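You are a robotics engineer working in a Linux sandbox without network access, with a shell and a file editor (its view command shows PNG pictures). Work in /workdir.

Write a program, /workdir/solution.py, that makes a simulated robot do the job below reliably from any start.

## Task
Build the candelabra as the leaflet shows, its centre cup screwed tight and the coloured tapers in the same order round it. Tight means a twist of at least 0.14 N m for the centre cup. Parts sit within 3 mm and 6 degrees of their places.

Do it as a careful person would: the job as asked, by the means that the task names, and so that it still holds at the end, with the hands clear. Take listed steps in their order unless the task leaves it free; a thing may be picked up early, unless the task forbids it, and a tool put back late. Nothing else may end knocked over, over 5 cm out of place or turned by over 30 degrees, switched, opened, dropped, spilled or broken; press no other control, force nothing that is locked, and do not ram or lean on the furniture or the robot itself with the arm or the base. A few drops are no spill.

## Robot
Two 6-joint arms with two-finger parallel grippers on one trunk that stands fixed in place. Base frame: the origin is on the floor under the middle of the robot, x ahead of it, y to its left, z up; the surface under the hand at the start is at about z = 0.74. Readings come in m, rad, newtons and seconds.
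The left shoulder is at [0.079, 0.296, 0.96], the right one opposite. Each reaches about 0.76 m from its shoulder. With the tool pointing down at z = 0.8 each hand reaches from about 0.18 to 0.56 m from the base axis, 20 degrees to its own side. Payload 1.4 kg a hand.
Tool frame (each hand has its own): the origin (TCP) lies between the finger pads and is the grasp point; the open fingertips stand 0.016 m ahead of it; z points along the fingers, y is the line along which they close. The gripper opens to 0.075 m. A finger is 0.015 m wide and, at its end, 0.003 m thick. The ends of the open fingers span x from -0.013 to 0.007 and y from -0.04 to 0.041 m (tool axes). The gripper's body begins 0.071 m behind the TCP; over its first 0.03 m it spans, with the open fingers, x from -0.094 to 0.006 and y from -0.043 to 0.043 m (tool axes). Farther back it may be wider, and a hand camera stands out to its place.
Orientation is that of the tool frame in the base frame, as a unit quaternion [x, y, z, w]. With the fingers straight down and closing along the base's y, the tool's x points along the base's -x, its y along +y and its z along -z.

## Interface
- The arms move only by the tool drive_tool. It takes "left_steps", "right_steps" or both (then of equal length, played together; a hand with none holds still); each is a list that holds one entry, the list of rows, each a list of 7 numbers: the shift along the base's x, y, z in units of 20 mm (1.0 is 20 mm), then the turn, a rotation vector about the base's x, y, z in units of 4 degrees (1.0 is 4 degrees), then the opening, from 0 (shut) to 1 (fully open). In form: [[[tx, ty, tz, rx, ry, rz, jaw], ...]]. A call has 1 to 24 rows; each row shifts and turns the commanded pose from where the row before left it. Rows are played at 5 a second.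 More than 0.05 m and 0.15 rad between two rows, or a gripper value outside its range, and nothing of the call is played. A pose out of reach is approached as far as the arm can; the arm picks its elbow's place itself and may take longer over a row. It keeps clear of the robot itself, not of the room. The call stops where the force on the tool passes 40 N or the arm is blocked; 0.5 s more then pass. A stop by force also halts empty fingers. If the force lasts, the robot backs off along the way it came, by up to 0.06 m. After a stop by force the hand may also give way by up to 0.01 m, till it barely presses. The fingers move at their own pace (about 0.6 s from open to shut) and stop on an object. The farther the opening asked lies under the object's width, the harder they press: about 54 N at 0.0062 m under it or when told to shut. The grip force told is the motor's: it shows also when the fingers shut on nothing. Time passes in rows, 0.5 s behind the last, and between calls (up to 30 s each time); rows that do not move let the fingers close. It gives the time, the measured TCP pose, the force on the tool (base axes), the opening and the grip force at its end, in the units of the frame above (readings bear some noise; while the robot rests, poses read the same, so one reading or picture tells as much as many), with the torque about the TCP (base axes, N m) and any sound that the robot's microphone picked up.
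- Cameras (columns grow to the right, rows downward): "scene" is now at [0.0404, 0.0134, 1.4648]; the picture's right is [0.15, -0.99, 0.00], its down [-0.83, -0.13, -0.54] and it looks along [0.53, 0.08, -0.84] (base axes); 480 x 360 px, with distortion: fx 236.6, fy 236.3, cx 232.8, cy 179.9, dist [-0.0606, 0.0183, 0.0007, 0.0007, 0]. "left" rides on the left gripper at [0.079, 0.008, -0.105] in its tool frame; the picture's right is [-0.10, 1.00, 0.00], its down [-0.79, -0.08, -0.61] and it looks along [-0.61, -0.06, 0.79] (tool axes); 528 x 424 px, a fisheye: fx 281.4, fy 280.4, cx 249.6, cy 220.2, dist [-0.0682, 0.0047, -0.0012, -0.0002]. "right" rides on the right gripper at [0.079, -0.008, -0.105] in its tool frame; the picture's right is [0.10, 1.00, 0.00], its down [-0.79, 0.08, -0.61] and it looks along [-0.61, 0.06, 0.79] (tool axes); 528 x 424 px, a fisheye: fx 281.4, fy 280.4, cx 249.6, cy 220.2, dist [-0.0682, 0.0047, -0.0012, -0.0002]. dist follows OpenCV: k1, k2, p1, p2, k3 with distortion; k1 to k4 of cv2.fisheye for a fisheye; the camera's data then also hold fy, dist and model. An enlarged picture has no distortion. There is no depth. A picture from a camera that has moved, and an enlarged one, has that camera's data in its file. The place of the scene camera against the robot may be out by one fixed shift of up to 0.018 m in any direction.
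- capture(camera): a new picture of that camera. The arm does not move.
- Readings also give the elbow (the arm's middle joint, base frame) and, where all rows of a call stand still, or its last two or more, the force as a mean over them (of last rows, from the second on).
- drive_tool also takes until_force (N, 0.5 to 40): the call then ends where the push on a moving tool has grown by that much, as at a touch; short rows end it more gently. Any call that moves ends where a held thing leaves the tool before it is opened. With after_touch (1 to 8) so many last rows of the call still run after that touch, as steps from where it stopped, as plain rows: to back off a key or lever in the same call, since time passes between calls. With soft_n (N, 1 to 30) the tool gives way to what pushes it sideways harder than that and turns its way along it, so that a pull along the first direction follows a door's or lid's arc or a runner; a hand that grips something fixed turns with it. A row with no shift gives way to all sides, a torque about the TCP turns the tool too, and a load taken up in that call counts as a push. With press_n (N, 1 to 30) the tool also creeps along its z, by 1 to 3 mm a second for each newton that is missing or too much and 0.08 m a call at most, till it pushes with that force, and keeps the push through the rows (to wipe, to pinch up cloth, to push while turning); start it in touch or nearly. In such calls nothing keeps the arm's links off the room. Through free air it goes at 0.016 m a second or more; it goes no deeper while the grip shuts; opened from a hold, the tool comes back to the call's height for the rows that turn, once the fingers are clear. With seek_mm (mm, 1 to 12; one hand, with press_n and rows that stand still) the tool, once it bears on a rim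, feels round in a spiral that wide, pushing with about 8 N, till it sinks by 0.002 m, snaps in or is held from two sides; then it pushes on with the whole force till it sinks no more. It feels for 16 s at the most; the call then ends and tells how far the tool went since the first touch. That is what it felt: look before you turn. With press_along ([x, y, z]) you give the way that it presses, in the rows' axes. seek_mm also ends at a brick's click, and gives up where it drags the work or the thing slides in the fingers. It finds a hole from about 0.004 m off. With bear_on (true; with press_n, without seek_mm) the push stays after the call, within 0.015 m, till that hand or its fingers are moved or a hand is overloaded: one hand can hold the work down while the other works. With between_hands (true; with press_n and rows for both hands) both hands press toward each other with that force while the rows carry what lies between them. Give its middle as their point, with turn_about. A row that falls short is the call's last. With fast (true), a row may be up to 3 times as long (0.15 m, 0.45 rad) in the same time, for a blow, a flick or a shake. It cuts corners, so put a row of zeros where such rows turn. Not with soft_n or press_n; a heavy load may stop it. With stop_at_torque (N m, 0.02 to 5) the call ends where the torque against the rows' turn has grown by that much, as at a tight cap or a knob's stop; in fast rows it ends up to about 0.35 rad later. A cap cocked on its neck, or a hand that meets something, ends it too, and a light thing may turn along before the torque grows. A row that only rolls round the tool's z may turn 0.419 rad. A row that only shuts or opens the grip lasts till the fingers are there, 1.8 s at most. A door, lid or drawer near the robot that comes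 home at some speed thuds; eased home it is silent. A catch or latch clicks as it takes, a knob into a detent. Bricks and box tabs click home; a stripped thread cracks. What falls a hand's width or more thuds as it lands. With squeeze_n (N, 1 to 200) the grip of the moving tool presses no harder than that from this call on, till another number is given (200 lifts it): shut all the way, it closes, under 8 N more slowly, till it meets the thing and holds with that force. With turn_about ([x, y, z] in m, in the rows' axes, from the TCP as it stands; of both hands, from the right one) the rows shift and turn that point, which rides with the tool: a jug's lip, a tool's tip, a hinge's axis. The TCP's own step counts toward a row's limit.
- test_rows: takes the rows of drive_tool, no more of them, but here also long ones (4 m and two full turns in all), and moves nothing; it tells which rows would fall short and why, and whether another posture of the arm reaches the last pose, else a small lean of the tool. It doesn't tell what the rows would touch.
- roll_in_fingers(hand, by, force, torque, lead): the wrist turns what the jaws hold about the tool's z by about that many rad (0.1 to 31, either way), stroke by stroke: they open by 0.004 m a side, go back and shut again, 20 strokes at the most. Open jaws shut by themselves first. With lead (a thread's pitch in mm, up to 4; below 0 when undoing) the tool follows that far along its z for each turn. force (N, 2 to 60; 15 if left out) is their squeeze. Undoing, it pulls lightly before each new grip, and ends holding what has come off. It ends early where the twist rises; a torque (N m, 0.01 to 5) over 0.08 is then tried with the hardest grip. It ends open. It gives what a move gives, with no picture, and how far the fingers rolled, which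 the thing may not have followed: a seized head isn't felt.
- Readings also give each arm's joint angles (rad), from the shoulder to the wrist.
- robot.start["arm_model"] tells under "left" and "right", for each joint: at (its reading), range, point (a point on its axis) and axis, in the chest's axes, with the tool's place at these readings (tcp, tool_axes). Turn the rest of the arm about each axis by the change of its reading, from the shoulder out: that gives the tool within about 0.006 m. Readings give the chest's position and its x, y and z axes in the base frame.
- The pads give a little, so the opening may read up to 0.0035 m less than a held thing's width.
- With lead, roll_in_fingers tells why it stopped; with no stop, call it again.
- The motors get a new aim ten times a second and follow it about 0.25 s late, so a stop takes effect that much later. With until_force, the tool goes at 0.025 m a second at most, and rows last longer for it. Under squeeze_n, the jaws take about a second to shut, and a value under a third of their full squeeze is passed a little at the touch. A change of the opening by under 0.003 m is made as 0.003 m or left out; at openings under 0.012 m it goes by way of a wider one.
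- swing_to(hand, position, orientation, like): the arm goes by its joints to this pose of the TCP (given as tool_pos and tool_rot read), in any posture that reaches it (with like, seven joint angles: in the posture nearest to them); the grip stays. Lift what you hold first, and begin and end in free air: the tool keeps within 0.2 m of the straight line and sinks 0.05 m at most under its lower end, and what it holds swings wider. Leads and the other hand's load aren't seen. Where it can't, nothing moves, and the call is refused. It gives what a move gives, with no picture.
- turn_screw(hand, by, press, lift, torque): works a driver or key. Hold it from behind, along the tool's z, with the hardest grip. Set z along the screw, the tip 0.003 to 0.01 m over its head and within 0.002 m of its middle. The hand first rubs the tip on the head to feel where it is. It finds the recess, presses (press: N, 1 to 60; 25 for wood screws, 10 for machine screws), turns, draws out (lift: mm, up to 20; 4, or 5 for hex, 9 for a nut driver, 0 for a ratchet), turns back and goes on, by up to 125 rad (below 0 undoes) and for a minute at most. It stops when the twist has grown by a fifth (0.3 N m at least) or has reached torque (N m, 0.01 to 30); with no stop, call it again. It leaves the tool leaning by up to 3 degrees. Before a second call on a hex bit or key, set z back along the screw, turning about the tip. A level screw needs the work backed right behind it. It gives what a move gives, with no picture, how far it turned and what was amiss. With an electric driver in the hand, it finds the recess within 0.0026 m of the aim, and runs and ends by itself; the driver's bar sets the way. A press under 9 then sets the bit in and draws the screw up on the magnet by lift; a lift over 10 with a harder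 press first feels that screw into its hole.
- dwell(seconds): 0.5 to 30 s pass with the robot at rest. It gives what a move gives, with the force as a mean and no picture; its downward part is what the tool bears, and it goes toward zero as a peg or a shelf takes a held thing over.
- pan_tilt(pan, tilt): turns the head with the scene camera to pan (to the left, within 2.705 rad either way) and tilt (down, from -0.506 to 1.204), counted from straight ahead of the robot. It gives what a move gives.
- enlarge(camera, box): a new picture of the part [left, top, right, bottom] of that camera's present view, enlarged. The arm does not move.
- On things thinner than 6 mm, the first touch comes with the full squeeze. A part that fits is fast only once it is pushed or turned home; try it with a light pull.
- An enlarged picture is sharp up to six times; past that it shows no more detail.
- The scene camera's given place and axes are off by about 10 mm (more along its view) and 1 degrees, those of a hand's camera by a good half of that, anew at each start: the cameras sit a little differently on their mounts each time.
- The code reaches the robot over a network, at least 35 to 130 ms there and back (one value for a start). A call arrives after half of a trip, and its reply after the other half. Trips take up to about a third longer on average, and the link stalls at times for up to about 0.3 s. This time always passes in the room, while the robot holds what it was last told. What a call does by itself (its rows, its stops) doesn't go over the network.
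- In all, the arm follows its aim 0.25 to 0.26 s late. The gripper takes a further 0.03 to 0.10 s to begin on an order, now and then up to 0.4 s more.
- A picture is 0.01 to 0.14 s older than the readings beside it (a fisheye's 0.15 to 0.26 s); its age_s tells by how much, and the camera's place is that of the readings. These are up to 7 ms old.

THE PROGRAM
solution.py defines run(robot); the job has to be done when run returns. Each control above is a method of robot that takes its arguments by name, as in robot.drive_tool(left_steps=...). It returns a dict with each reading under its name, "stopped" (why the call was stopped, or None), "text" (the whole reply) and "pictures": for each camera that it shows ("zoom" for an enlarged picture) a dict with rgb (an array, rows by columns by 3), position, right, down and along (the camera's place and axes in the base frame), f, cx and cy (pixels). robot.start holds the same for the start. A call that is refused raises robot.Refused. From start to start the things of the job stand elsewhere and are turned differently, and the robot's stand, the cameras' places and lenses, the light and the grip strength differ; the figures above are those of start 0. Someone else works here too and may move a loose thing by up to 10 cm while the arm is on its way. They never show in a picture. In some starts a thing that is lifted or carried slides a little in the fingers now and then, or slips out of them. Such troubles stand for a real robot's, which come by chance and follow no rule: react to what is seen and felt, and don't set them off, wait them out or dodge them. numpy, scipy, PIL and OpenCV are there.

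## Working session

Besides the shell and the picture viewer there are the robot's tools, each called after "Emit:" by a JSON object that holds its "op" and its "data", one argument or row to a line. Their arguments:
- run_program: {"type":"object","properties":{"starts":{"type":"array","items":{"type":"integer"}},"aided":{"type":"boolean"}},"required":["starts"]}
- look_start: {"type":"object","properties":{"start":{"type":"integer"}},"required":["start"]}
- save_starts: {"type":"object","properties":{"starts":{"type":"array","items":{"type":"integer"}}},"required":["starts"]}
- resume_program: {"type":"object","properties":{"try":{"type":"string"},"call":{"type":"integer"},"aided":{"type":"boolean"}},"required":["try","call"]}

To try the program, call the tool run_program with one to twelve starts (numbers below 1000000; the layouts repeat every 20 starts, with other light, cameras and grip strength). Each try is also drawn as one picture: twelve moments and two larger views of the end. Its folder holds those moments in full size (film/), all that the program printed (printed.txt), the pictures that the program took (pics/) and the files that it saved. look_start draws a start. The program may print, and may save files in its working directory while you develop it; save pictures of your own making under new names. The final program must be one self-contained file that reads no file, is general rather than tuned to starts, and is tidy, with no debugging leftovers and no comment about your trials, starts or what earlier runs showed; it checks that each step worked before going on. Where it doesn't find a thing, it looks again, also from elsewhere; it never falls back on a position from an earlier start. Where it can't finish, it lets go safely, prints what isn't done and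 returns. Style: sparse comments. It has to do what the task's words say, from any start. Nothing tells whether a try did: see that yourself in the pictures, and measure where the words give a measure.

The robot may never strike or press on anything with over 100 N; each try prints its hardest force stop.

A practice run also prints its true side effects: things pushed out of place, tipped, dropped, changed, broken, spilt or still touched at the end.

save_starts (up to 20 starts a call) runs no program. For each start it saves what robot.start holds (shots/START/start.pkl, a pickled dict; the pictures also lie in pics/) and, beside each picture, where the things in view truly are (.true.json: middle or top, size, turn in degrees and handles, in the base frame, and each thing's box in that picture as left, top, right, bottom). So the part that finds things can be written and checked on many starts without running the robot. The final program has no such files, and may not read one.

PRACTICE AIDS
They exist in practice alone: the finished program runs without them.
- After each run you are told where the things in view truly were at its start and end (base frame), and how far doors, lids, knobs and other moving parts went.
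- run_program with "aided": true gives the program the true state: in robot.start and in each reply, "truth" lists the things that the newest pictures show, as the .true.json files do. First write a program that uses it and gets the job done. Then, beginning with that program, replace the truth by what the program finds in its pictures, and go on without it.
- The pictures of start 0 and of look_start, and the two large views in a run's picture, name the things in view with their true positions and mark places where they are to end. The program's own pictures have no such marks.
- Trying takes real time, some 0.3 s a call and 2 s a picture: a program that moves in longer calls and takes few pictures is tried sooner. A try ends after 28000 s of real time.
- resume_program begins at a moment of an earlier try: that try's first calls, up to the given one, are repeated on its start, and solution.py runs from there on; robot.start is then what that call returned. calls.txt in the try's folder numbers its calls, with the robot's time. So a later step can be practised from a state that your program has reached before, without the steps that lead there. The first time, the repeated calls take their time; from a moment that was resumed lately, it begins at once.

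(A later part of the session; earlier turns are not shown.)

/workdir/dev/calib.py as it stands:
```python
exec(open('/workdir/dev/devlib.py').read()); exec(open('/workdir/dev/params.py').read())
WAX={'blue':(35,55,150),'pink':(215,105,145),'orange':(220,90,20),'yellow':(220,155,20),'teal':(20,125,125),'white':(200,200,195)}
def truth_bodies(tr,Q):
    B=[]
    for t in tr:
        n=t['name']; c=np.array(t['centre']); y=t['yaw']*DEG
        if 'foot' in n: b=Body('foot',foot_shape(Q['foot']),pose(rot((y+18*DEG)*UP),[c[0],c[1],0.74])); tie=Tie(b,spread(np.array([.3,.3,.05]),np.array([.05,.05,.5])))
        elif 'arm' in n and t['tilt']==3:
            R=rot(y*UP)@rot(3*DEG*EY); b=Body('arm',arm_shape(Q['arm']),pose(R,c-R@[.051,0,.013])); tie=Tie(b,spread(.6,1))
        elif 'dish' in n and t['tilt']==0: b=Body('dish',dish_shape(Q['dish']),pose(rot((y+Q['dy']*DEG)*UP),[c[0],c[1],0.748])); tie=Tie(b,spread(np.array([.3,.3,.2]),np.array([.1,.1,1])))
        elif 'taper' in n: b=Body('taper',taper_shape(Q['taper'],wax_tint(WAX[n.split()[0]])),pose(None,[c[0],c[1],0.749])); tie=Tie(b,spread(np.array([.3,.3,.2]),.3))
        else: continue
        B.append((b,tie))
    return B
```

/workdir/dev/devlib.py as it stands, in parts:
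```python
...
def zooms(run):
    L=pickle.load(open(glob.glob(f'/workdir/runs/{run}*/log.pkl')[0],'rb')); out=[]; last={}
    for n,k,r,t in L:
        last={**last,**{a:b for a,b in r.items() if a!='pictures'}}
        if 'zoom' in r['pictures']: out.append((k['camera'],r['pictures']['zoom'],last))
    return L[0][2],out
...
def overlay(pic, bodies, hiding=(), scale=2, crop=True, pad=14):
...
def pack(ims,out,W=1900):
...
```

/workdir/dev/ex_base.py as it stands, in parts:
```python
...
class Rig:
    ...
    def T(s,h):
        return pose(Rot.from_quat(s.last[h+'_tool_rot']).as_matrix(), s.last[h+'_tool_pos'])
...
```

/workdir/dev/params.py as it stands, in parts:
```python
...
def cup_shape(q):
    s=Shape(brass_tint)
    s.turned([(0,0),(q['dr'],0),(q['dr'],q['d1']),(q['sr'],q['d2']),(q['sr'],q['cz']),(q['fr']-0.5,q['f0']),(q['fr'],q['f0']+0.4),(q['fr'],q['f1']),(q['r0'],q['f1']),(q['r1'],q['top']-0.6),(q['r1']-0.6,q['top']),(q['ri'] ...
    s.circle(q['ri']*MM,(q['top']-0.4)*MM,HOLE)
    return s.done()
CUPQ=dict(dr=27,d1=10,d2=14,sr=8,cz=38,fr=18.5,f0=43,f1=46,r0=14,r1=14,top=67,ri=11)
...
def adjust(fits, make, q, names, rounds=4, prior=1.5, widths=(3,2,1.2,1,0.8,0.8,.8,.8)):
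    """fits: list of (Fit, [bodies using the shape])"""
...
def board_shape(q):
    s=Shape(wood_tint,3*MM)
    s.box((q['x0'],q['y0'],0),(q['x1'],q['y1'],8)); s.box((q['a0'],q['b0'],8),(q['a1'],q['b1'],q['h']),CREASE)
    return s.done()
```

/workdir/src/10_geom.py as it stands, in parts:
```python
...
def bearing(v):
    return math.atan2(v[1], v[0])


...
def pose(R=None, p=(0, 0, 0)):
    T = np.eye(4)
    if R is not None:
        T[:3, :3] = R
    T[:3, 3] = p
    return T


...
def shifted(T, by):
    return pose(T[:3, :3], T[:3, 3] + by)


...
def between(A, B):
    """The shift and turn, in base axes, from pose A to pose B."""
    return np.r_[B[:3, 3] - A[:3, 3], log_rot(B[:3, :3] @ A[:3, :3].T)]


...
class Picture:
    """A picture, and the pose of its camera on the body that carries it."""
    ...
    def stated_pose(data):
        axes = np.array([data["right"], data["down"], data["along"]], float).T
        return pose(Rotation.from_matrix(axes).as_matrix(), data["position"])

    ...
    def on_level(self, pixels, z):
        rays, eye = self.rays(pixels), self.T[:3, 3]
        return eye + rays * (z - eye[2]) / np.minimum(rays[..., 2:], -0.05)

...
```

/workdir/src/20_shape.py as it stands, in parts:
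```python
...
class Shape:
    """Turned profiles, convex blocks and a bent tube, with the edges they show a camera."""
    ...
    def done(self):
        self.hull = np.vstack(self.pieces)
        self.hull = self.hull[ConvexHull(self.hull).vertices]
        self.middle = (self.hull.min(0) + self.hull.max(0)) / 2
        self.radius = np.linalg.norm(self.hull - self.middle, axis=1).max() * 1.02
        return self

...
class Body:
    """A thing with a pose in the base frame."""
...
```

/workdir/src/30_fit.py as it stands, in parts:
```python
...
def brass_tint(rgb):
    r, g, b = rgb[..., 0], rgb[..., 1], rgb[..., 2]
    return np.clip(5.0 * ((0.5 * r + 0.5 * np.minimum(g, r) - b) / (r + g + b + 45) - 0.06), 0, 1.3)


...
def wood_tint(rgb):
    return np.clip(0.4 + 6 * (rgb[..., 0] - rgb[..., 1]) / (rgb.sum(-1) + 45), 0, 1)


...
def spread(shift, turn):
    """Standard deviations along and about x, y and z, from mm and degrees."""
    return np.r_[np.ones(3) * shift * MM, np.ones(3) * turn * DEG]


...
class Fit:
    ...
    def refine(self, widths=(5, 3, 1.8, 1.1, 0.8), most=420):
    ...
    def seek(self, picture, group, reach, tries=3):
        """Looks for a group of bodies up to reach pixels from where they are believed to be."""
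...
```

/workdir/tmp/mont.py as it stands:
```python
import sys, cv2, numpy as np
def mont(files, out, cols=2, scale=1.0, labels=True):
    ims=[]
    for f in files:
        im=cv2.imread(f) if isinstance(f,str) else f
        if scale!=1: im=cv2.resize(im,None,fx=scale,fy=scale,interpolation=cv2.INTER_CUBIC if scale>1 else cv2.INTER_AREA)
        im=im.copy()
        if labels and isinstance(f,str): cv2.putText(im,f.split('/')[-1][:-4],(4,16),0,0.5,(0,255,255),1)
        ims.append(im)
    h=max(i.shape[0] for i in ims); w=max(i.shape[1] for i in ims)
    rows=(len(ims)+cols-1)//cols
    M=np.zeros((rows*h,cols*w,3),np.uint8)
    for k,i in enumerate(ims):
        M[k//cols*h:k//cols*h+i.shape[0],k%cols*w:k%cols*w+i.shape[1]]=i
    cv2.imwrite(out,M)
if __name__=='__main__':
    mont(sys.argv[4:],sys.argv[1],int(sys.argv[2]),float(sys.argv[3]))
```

View /workdir/tmp/a.png

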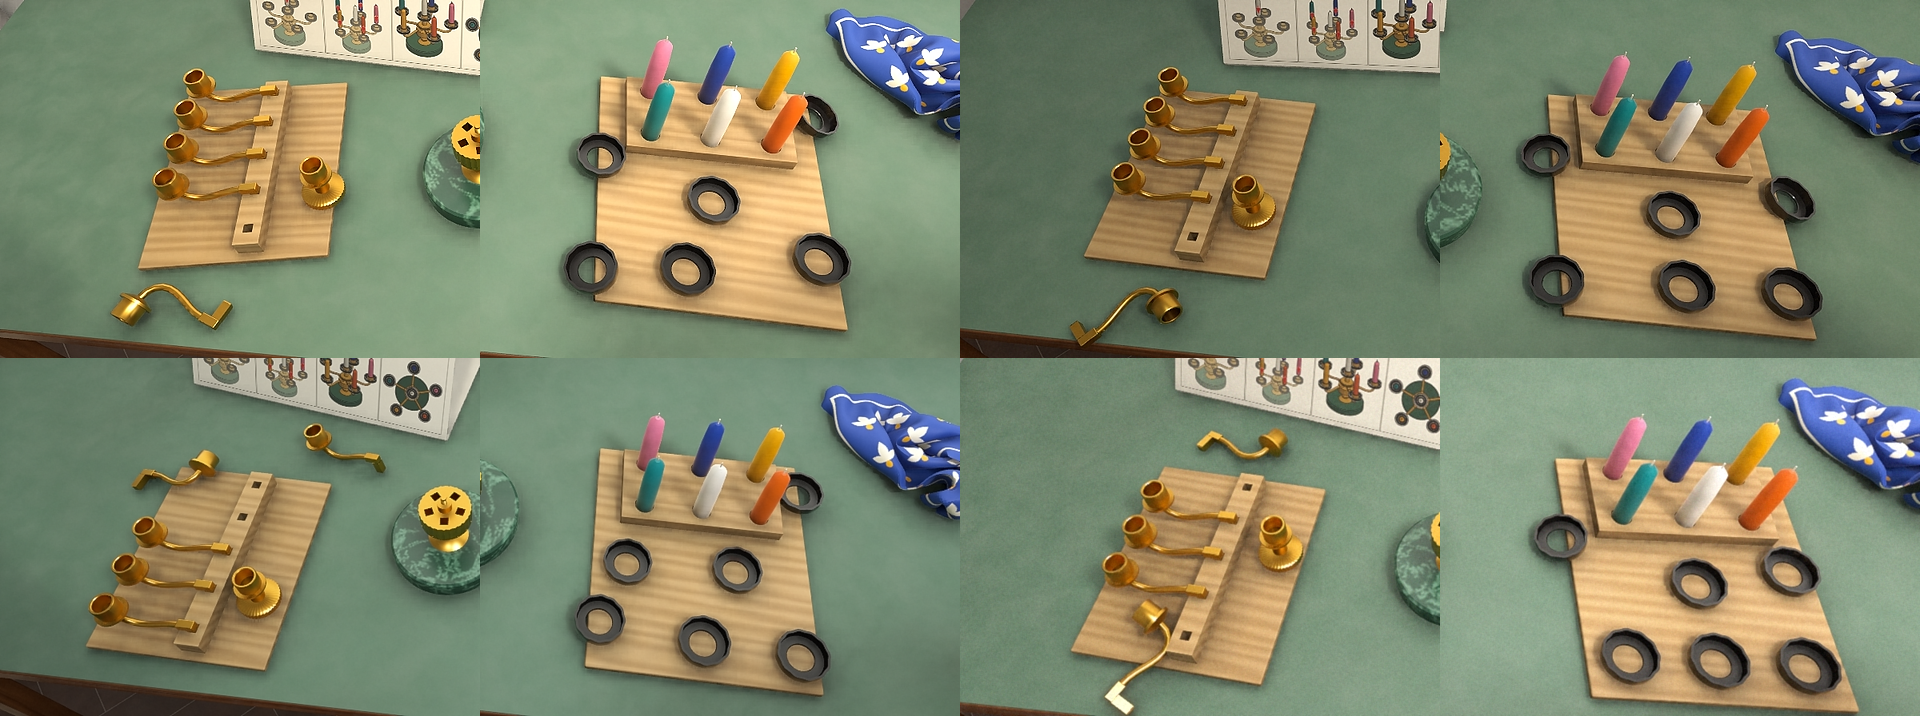

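```bash
cd /workdir && cat > tmp/t.py <<'EOF'
exec(open('/workdir/dev/calib.py').read())
import json
Q=pickle.load(open('tmp/Q.pkl','rb'))
Q['dish'].update(h=12.5,fl=2,hr=14.5,r1=28,r2=25.8)
RQ=dict(x0=-65,x1=105,y0=-140,y1=140,a0=-14,a1=14,b0=-130,b1=130,h=35)
DQ=dict(x0=-215,x1=70,y0=-130,y1=130,a0=-52,a1=52,b0=-100,b1=100,h=22)
cups={7:(322,190),12:(293,209),13:(255,233),14:(320,192)}
fits=[];out=[]
for k in (7,12,13,14):
    S,Z=zooms(f'005_start{k}')
    tr=json.load(open(glob.glob(f'shots/{k}/pics/*scene.true.json')[0]))['things']
    BT=truth_bodies(tr,Q); B=[b for b,_ in BT]
    cam=Body('cam',None,Picture.stated_pose(Z[1][1])); pics=[Picture(z[1],cam,np.eye(4)) for z in Z[1:]]
    F=Fit(pics,B,[Tie(cam,spread(12,1.2))]+[t for _,t in BT])
    F.seek(pics[1],B,40); F.refine(); 
    arms=sorted([b for b in B if b.name=='arm'],key=lambda b:b.p[0]); yaw=bearing(arms[0].T[:3,0])
    mid={7:1,12:1,13:2,14:1}[k]
    rack=Body('rack',board_shape(RQ),pose(rot(yaw*UP),[*arms[mid].p[:2],TABLE]))
    tp={t['name'].split()[0]:np.array(t['centre']) for t in tr if 'taper' in t['name']}
    c=(tp['pink']+tp['orange'])/2; y2=bearing(tp['pink']-tp['yellow'])-90*DEG
    stand=Body('stand',board_shape(DQ),pose(rot(y2*UP),[c[0],c[1],TABLE]))
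    cup=Body('cup',cup_shape(CUPQ),pose(None,pics[1].on_level(np.array(cups[k],float),BOARD+0.008)-0.008*UP))
    print(k,F.match,between(Picture.stated_pose(Z[1][1]),cam.T),[round(a.p[2],4) for a in arms],cup.p)
    fits.append((pics,cam,BT,rack,stand,cup))
    out+=[overlay(pics[1],[rack,cup],B,1.5),overlay(pics[2],[stand],B,1.5)]
pack(out,'tmp/a.png')
pickle.dump([(f[1].T,f[3].T,f[4].T,f[5].T) for f in fits],open('tmp/init.pkl','wb'))
EOF
python3 tmp/t.py | cut -c1-1500
```

```text
7 0.7451784270235421 [-0.005  -0.0019 -0.0194  0.0091  0.002  -0.0074] [np.float64(0.7699), np.float64(0.7699), np.float64(0.7696), np.float64(0.7698)] [0.4424 0.3119 0.748 ]
12 0.7368200747905328 [ 0.0034 -0.0062 -0.0064  0.0049  0.0055  0.0069] [np.float64(0.77), np.float64(0.7697), np.float64(0.7696), np.float64(0.7693)] [0.4701 0.2528 0.748 ]
13 0.7503696696599079 [ 0.0095 -0.0009 -0.0006 -0.0132  0.0158  0.0042] [np.float64(0.7698), np.float64(0.7698), np.float64(0.77)] [0.366  0.3516 0.748 ]
14 0.7347594787345496 [ 0.0178  0.0055 -0.0047  0.0144  0.0096  0.0059] [np.float64(0.7697), np.float64(0.7696), np.float64(0.77)] [0.5054 0.2326 0.748 ]
```

View /workdir/tmp/a.png

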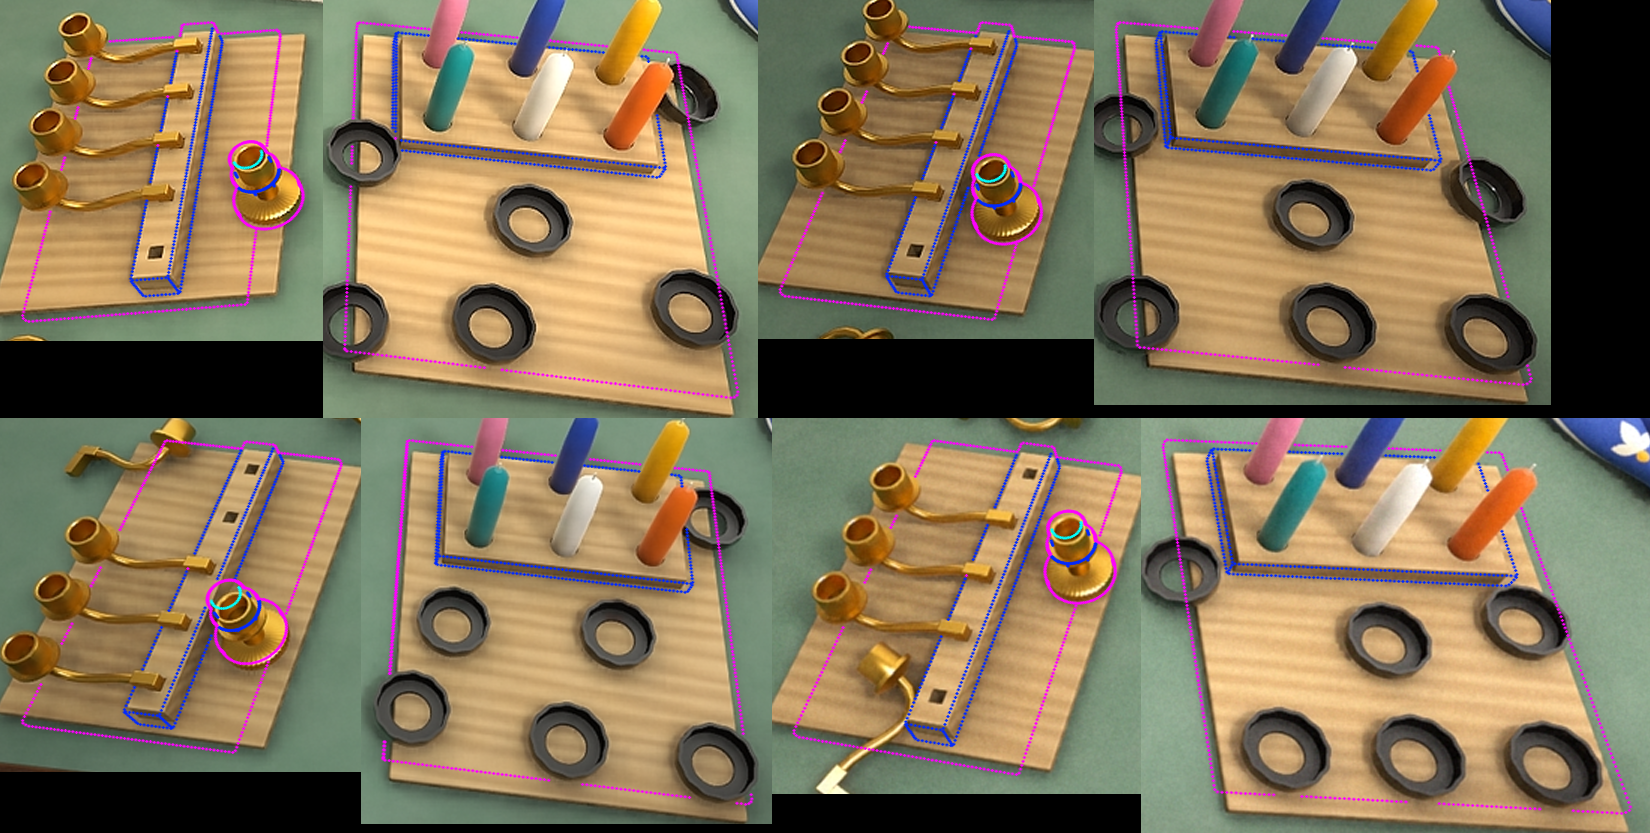

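```bash
cd /workdir && cat > tmp/t.py <<'EOF'
exec(open('/workdir/dev/calib.py').read())
import json
Q=pickle.load(open('tmp/Q.pkl','rb'))
Q['dish'].update(h=12.5,fl=2,hr=14.5,r1=28,r2=25.8)
init=pickle.load(open('tmp/init.pkl','rb'))
def slab(q): return Shape(wood_tint,3*MM).box((-q['x'],-q['y'],0),(q['x'],q['y'],q['h']),q['k']).done()
def rect(pic,seed):
    rgb=cv2.GaussianBlur(pic.rgb.astype(np.float32),(0,0),1); m=(wood_tint(rgb)>0.7)&(brass_tint(rgb)<0.75)&(rgb.sum(-1)>200)
    m=cv2.morphologyEx(m.astype(np.uint8),cv2.MORPH_OPEN,np.ones((7,7),np.uint8)); m=cv2.morphologyEx(m,cv2.MORPH_CLOSE,np.ones((15,15),np.uint8))
    n,lab,st,_=cv2.connectedComponentsWithStats(m); k=1+np.argmax(st[1:,4]); px=np.argwhere(lab==k)[:,::-1]
    P=pic.on_level(px,BOARD)[:,:2]; (cx,cy),(w,h),a=cv2.minAreaRect((P*1000).astype(np.float32))
    while a>45: a-=90; w,h=h,w
    print('rect',round(cx),round(cy),round(w),round(h),round(a)); return pose(rot(a*DEG*UP),[cx*MM,cy*MM,TABLE])
LQ=dict(x=135,y=105,h=8,k=OUTLINE);RQ=dict(x=143,y=122,h=8,k=OUTLINE);BQ=dict(x=13,y=128,h=22,k=CREASE);SQ=dict(x=48,y=96,h=14,k=CREASE)
fits=[];P=[]
flat=spread(np.array([8,8,.05]),np.array([.02,.02,3]))
for k,(cT,rT,sT,uT) in zip((7,12,13,14),init):
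    S,Z=zooms(f'005_start{k}')
    tr=json.load(open(glob.glob(f'shots/{k}/pics/*scene.true.json')[0]))['things']
    BT=truth_bodies(tr,Q); B=[b for b,_ in BT]
    cam=Body('cam',None,cT); pics=[Picture(z[1],cam,np.eye(4)) for z in Z[1:]]
    L=Body('L',slab(LQ),rect(pics[1],0)); R=Body('R',slab(RQ),rect(pics[2],0))
    bar=Body('bar',slab(BQ),shifted(rT,8*MM*UP)); st=Body('st',slab(SQ),shifted(sT,8*MM*UP)); cup=Body('cup',cup_shape(CUPQ),uT)
    F=Fit(pics,[cup],[Tie(cup,spread(np.array([5,5,.05]),.05))],B); F.seek(pics[1],[cup],16); F.refine()
    F=Fit(pics[1:3],[L,R,bar,st,cup],[Tie(L,flat),Tie(R,flat),Tie(bar,flat*[.1,.1,1,1,1,.2]),Tie(st,flat*[.1,.1,1,1,1,.2]),Tie(cup,spread(np.array([5,5,.05]),.05))],B); F.refine((8,5,3))
    fits.append((F,L,R,bar,st,cup)); P.append((pics,B))
for i,q in ((1,LQ),(2,RQ),(3,BQ),(4,SQ)):
    q.update(adjust([(f[0],[f[i]]) for f in fits],slab,q,['x','y']+(['h'] if i>2 else []),5,8,widths=(5,4,3,2,1)))
    for f in fits: f[i].shape=slab(q)
out=[]
for f,(pics,B) in zip(fits,P):
    print('bar on L',between(f[1].T,f[3].T)[[0,1,5]],(inv(f[1].T)@f[3].T)[:2,3],'st on R',(inv(f[2].T)@f[4].T)[:2,3],between(f[2].T,f[4].T)[5])
    out+=[overlay(pics[1],[f[1],f[3],f[5]],B,1.3),overlay(pics[2],[f[2],f[4]],B,1.3)]
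# hand picture of the centre cup
S,Z=zooms('006_start2'); d=Z[8][1]; cam=Body('cam',None,Picture.stated_pose(d)); pic=Picture(d,cam,np.eye(4))
cup=Body('cup',cup_shape(CUPQ),pose(None,pic.on_level(np.array([311.,70]),BOARD+.01)-.01*UP))
F=Fit([pic],[cup],[Tie(cup,spread(20,6))]); F.seek(pic,[cup],30); F.refine((8,5,3,2))
cf=[(Fit(f[0].pictures[:1],[f[5]],[Tie(f[5],spread(np.array([5,5,.05]),.05))]),[f[5]]) for f in fits]+[(F,[cup])]
CQ={**CUPQ,'r0':14.2,'r1':13.45,'ri':10.8,'fr':18.4}
CQ=adjust(cf,cup_shape,CQ,['dr','d1','sr','f0','f1','top'],6,3); cup.shape=cup_shape(CQ)
out.append(overlay(pic,[cup],(),2.5))
pack(out,'tmp/a.png')
EOF
python3 tmp/t.py | cut -c1-1500
```

```text
rect 478 415 279 219 10
rect 475 -216 359 249 -2
rect 524 325 276 219 -2
rect 530 -314 363 250 0
rect 411 417 272 219 -1
rect 470 -166 352 249 -1
rect 485 317 275 219 -5
rect 514 -334 363 250 3
x=132.44(0.09) y=108.23(0.08)
match [np.float64(0.69), np.float64(0.7), np.float64(0.7), np.float64(0.7)]
x=142.55(0.13) y=123.76(0.06)
match [np.float64(0.71), np.float64(0.71), np.float64(0.74), np.float64(0.71)]
x=14.90(0.07) y=124.51(0.18) h=21.67(0.29)
match [np.float64(0.75), np.float64(0.75), np.float64(0.77), np.float64(0.74)]
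x=49.87(0.10) y=94.35(0.12) h=15.33(0.22)
match [np.float64(0.77), np.float64(0.76), np.float64(0.79), np.float64(0.76)]
bar on L [ 0.0018 -0.0206  1.5713] [-0.0017 -0.0206] st on R [ 0.0844 -0.0013] -0.0012993349889848416
bar on L [-0.0019 -0.0206  1.5705] [-0.0013 -0.0206] st on R [0.0836 0.0008] -0.0016891527237537954
bar on L [-0.0011 -0.0211  1.5701] [-0.0006 -0.0211] st on R [ 0.085  -0.0012] -0.0004289078028406627
bar on L [-0.0025 -0.0203  1.5688] [-0.0008 -0.0205] st on R [0.084  0.0013] -0.0012827128995503562
dr=26.03(0.07) d1=8.24(0.32) sr=8.36(0.18) f0=36.79(0.20) f1=40.51(0.32) top=60.05(0.20)
match [np.float64(0.8), np.float64(0.8), np.float64(0.8), np.float64(0.81), np.float64(0.73)]
```

View /workdir/tmp/a.png

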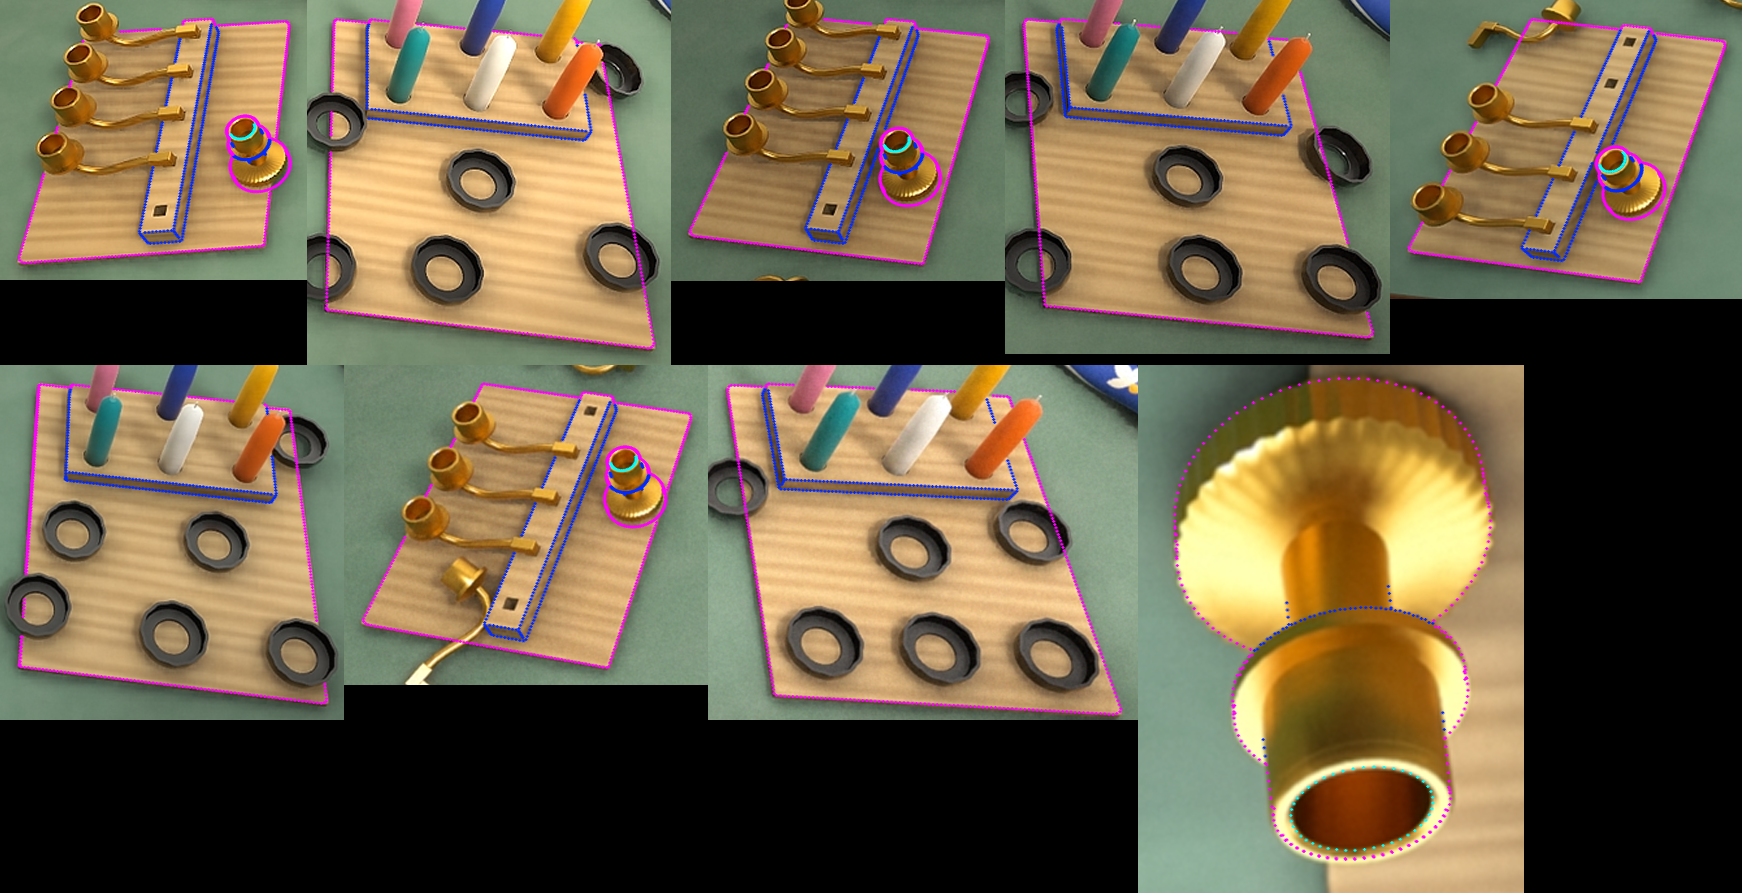

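```bash
cd /workdir && df -h . | tail -1; P=runs/006_start2/pics; python3 tmp/mont.py tmp/a.png 3 1.0 $P/004_zoom.png $P/007_zoom.png $P/009_zoom.png
```

```text
/dev/vda        252G  1.5G   80G   2% /
```

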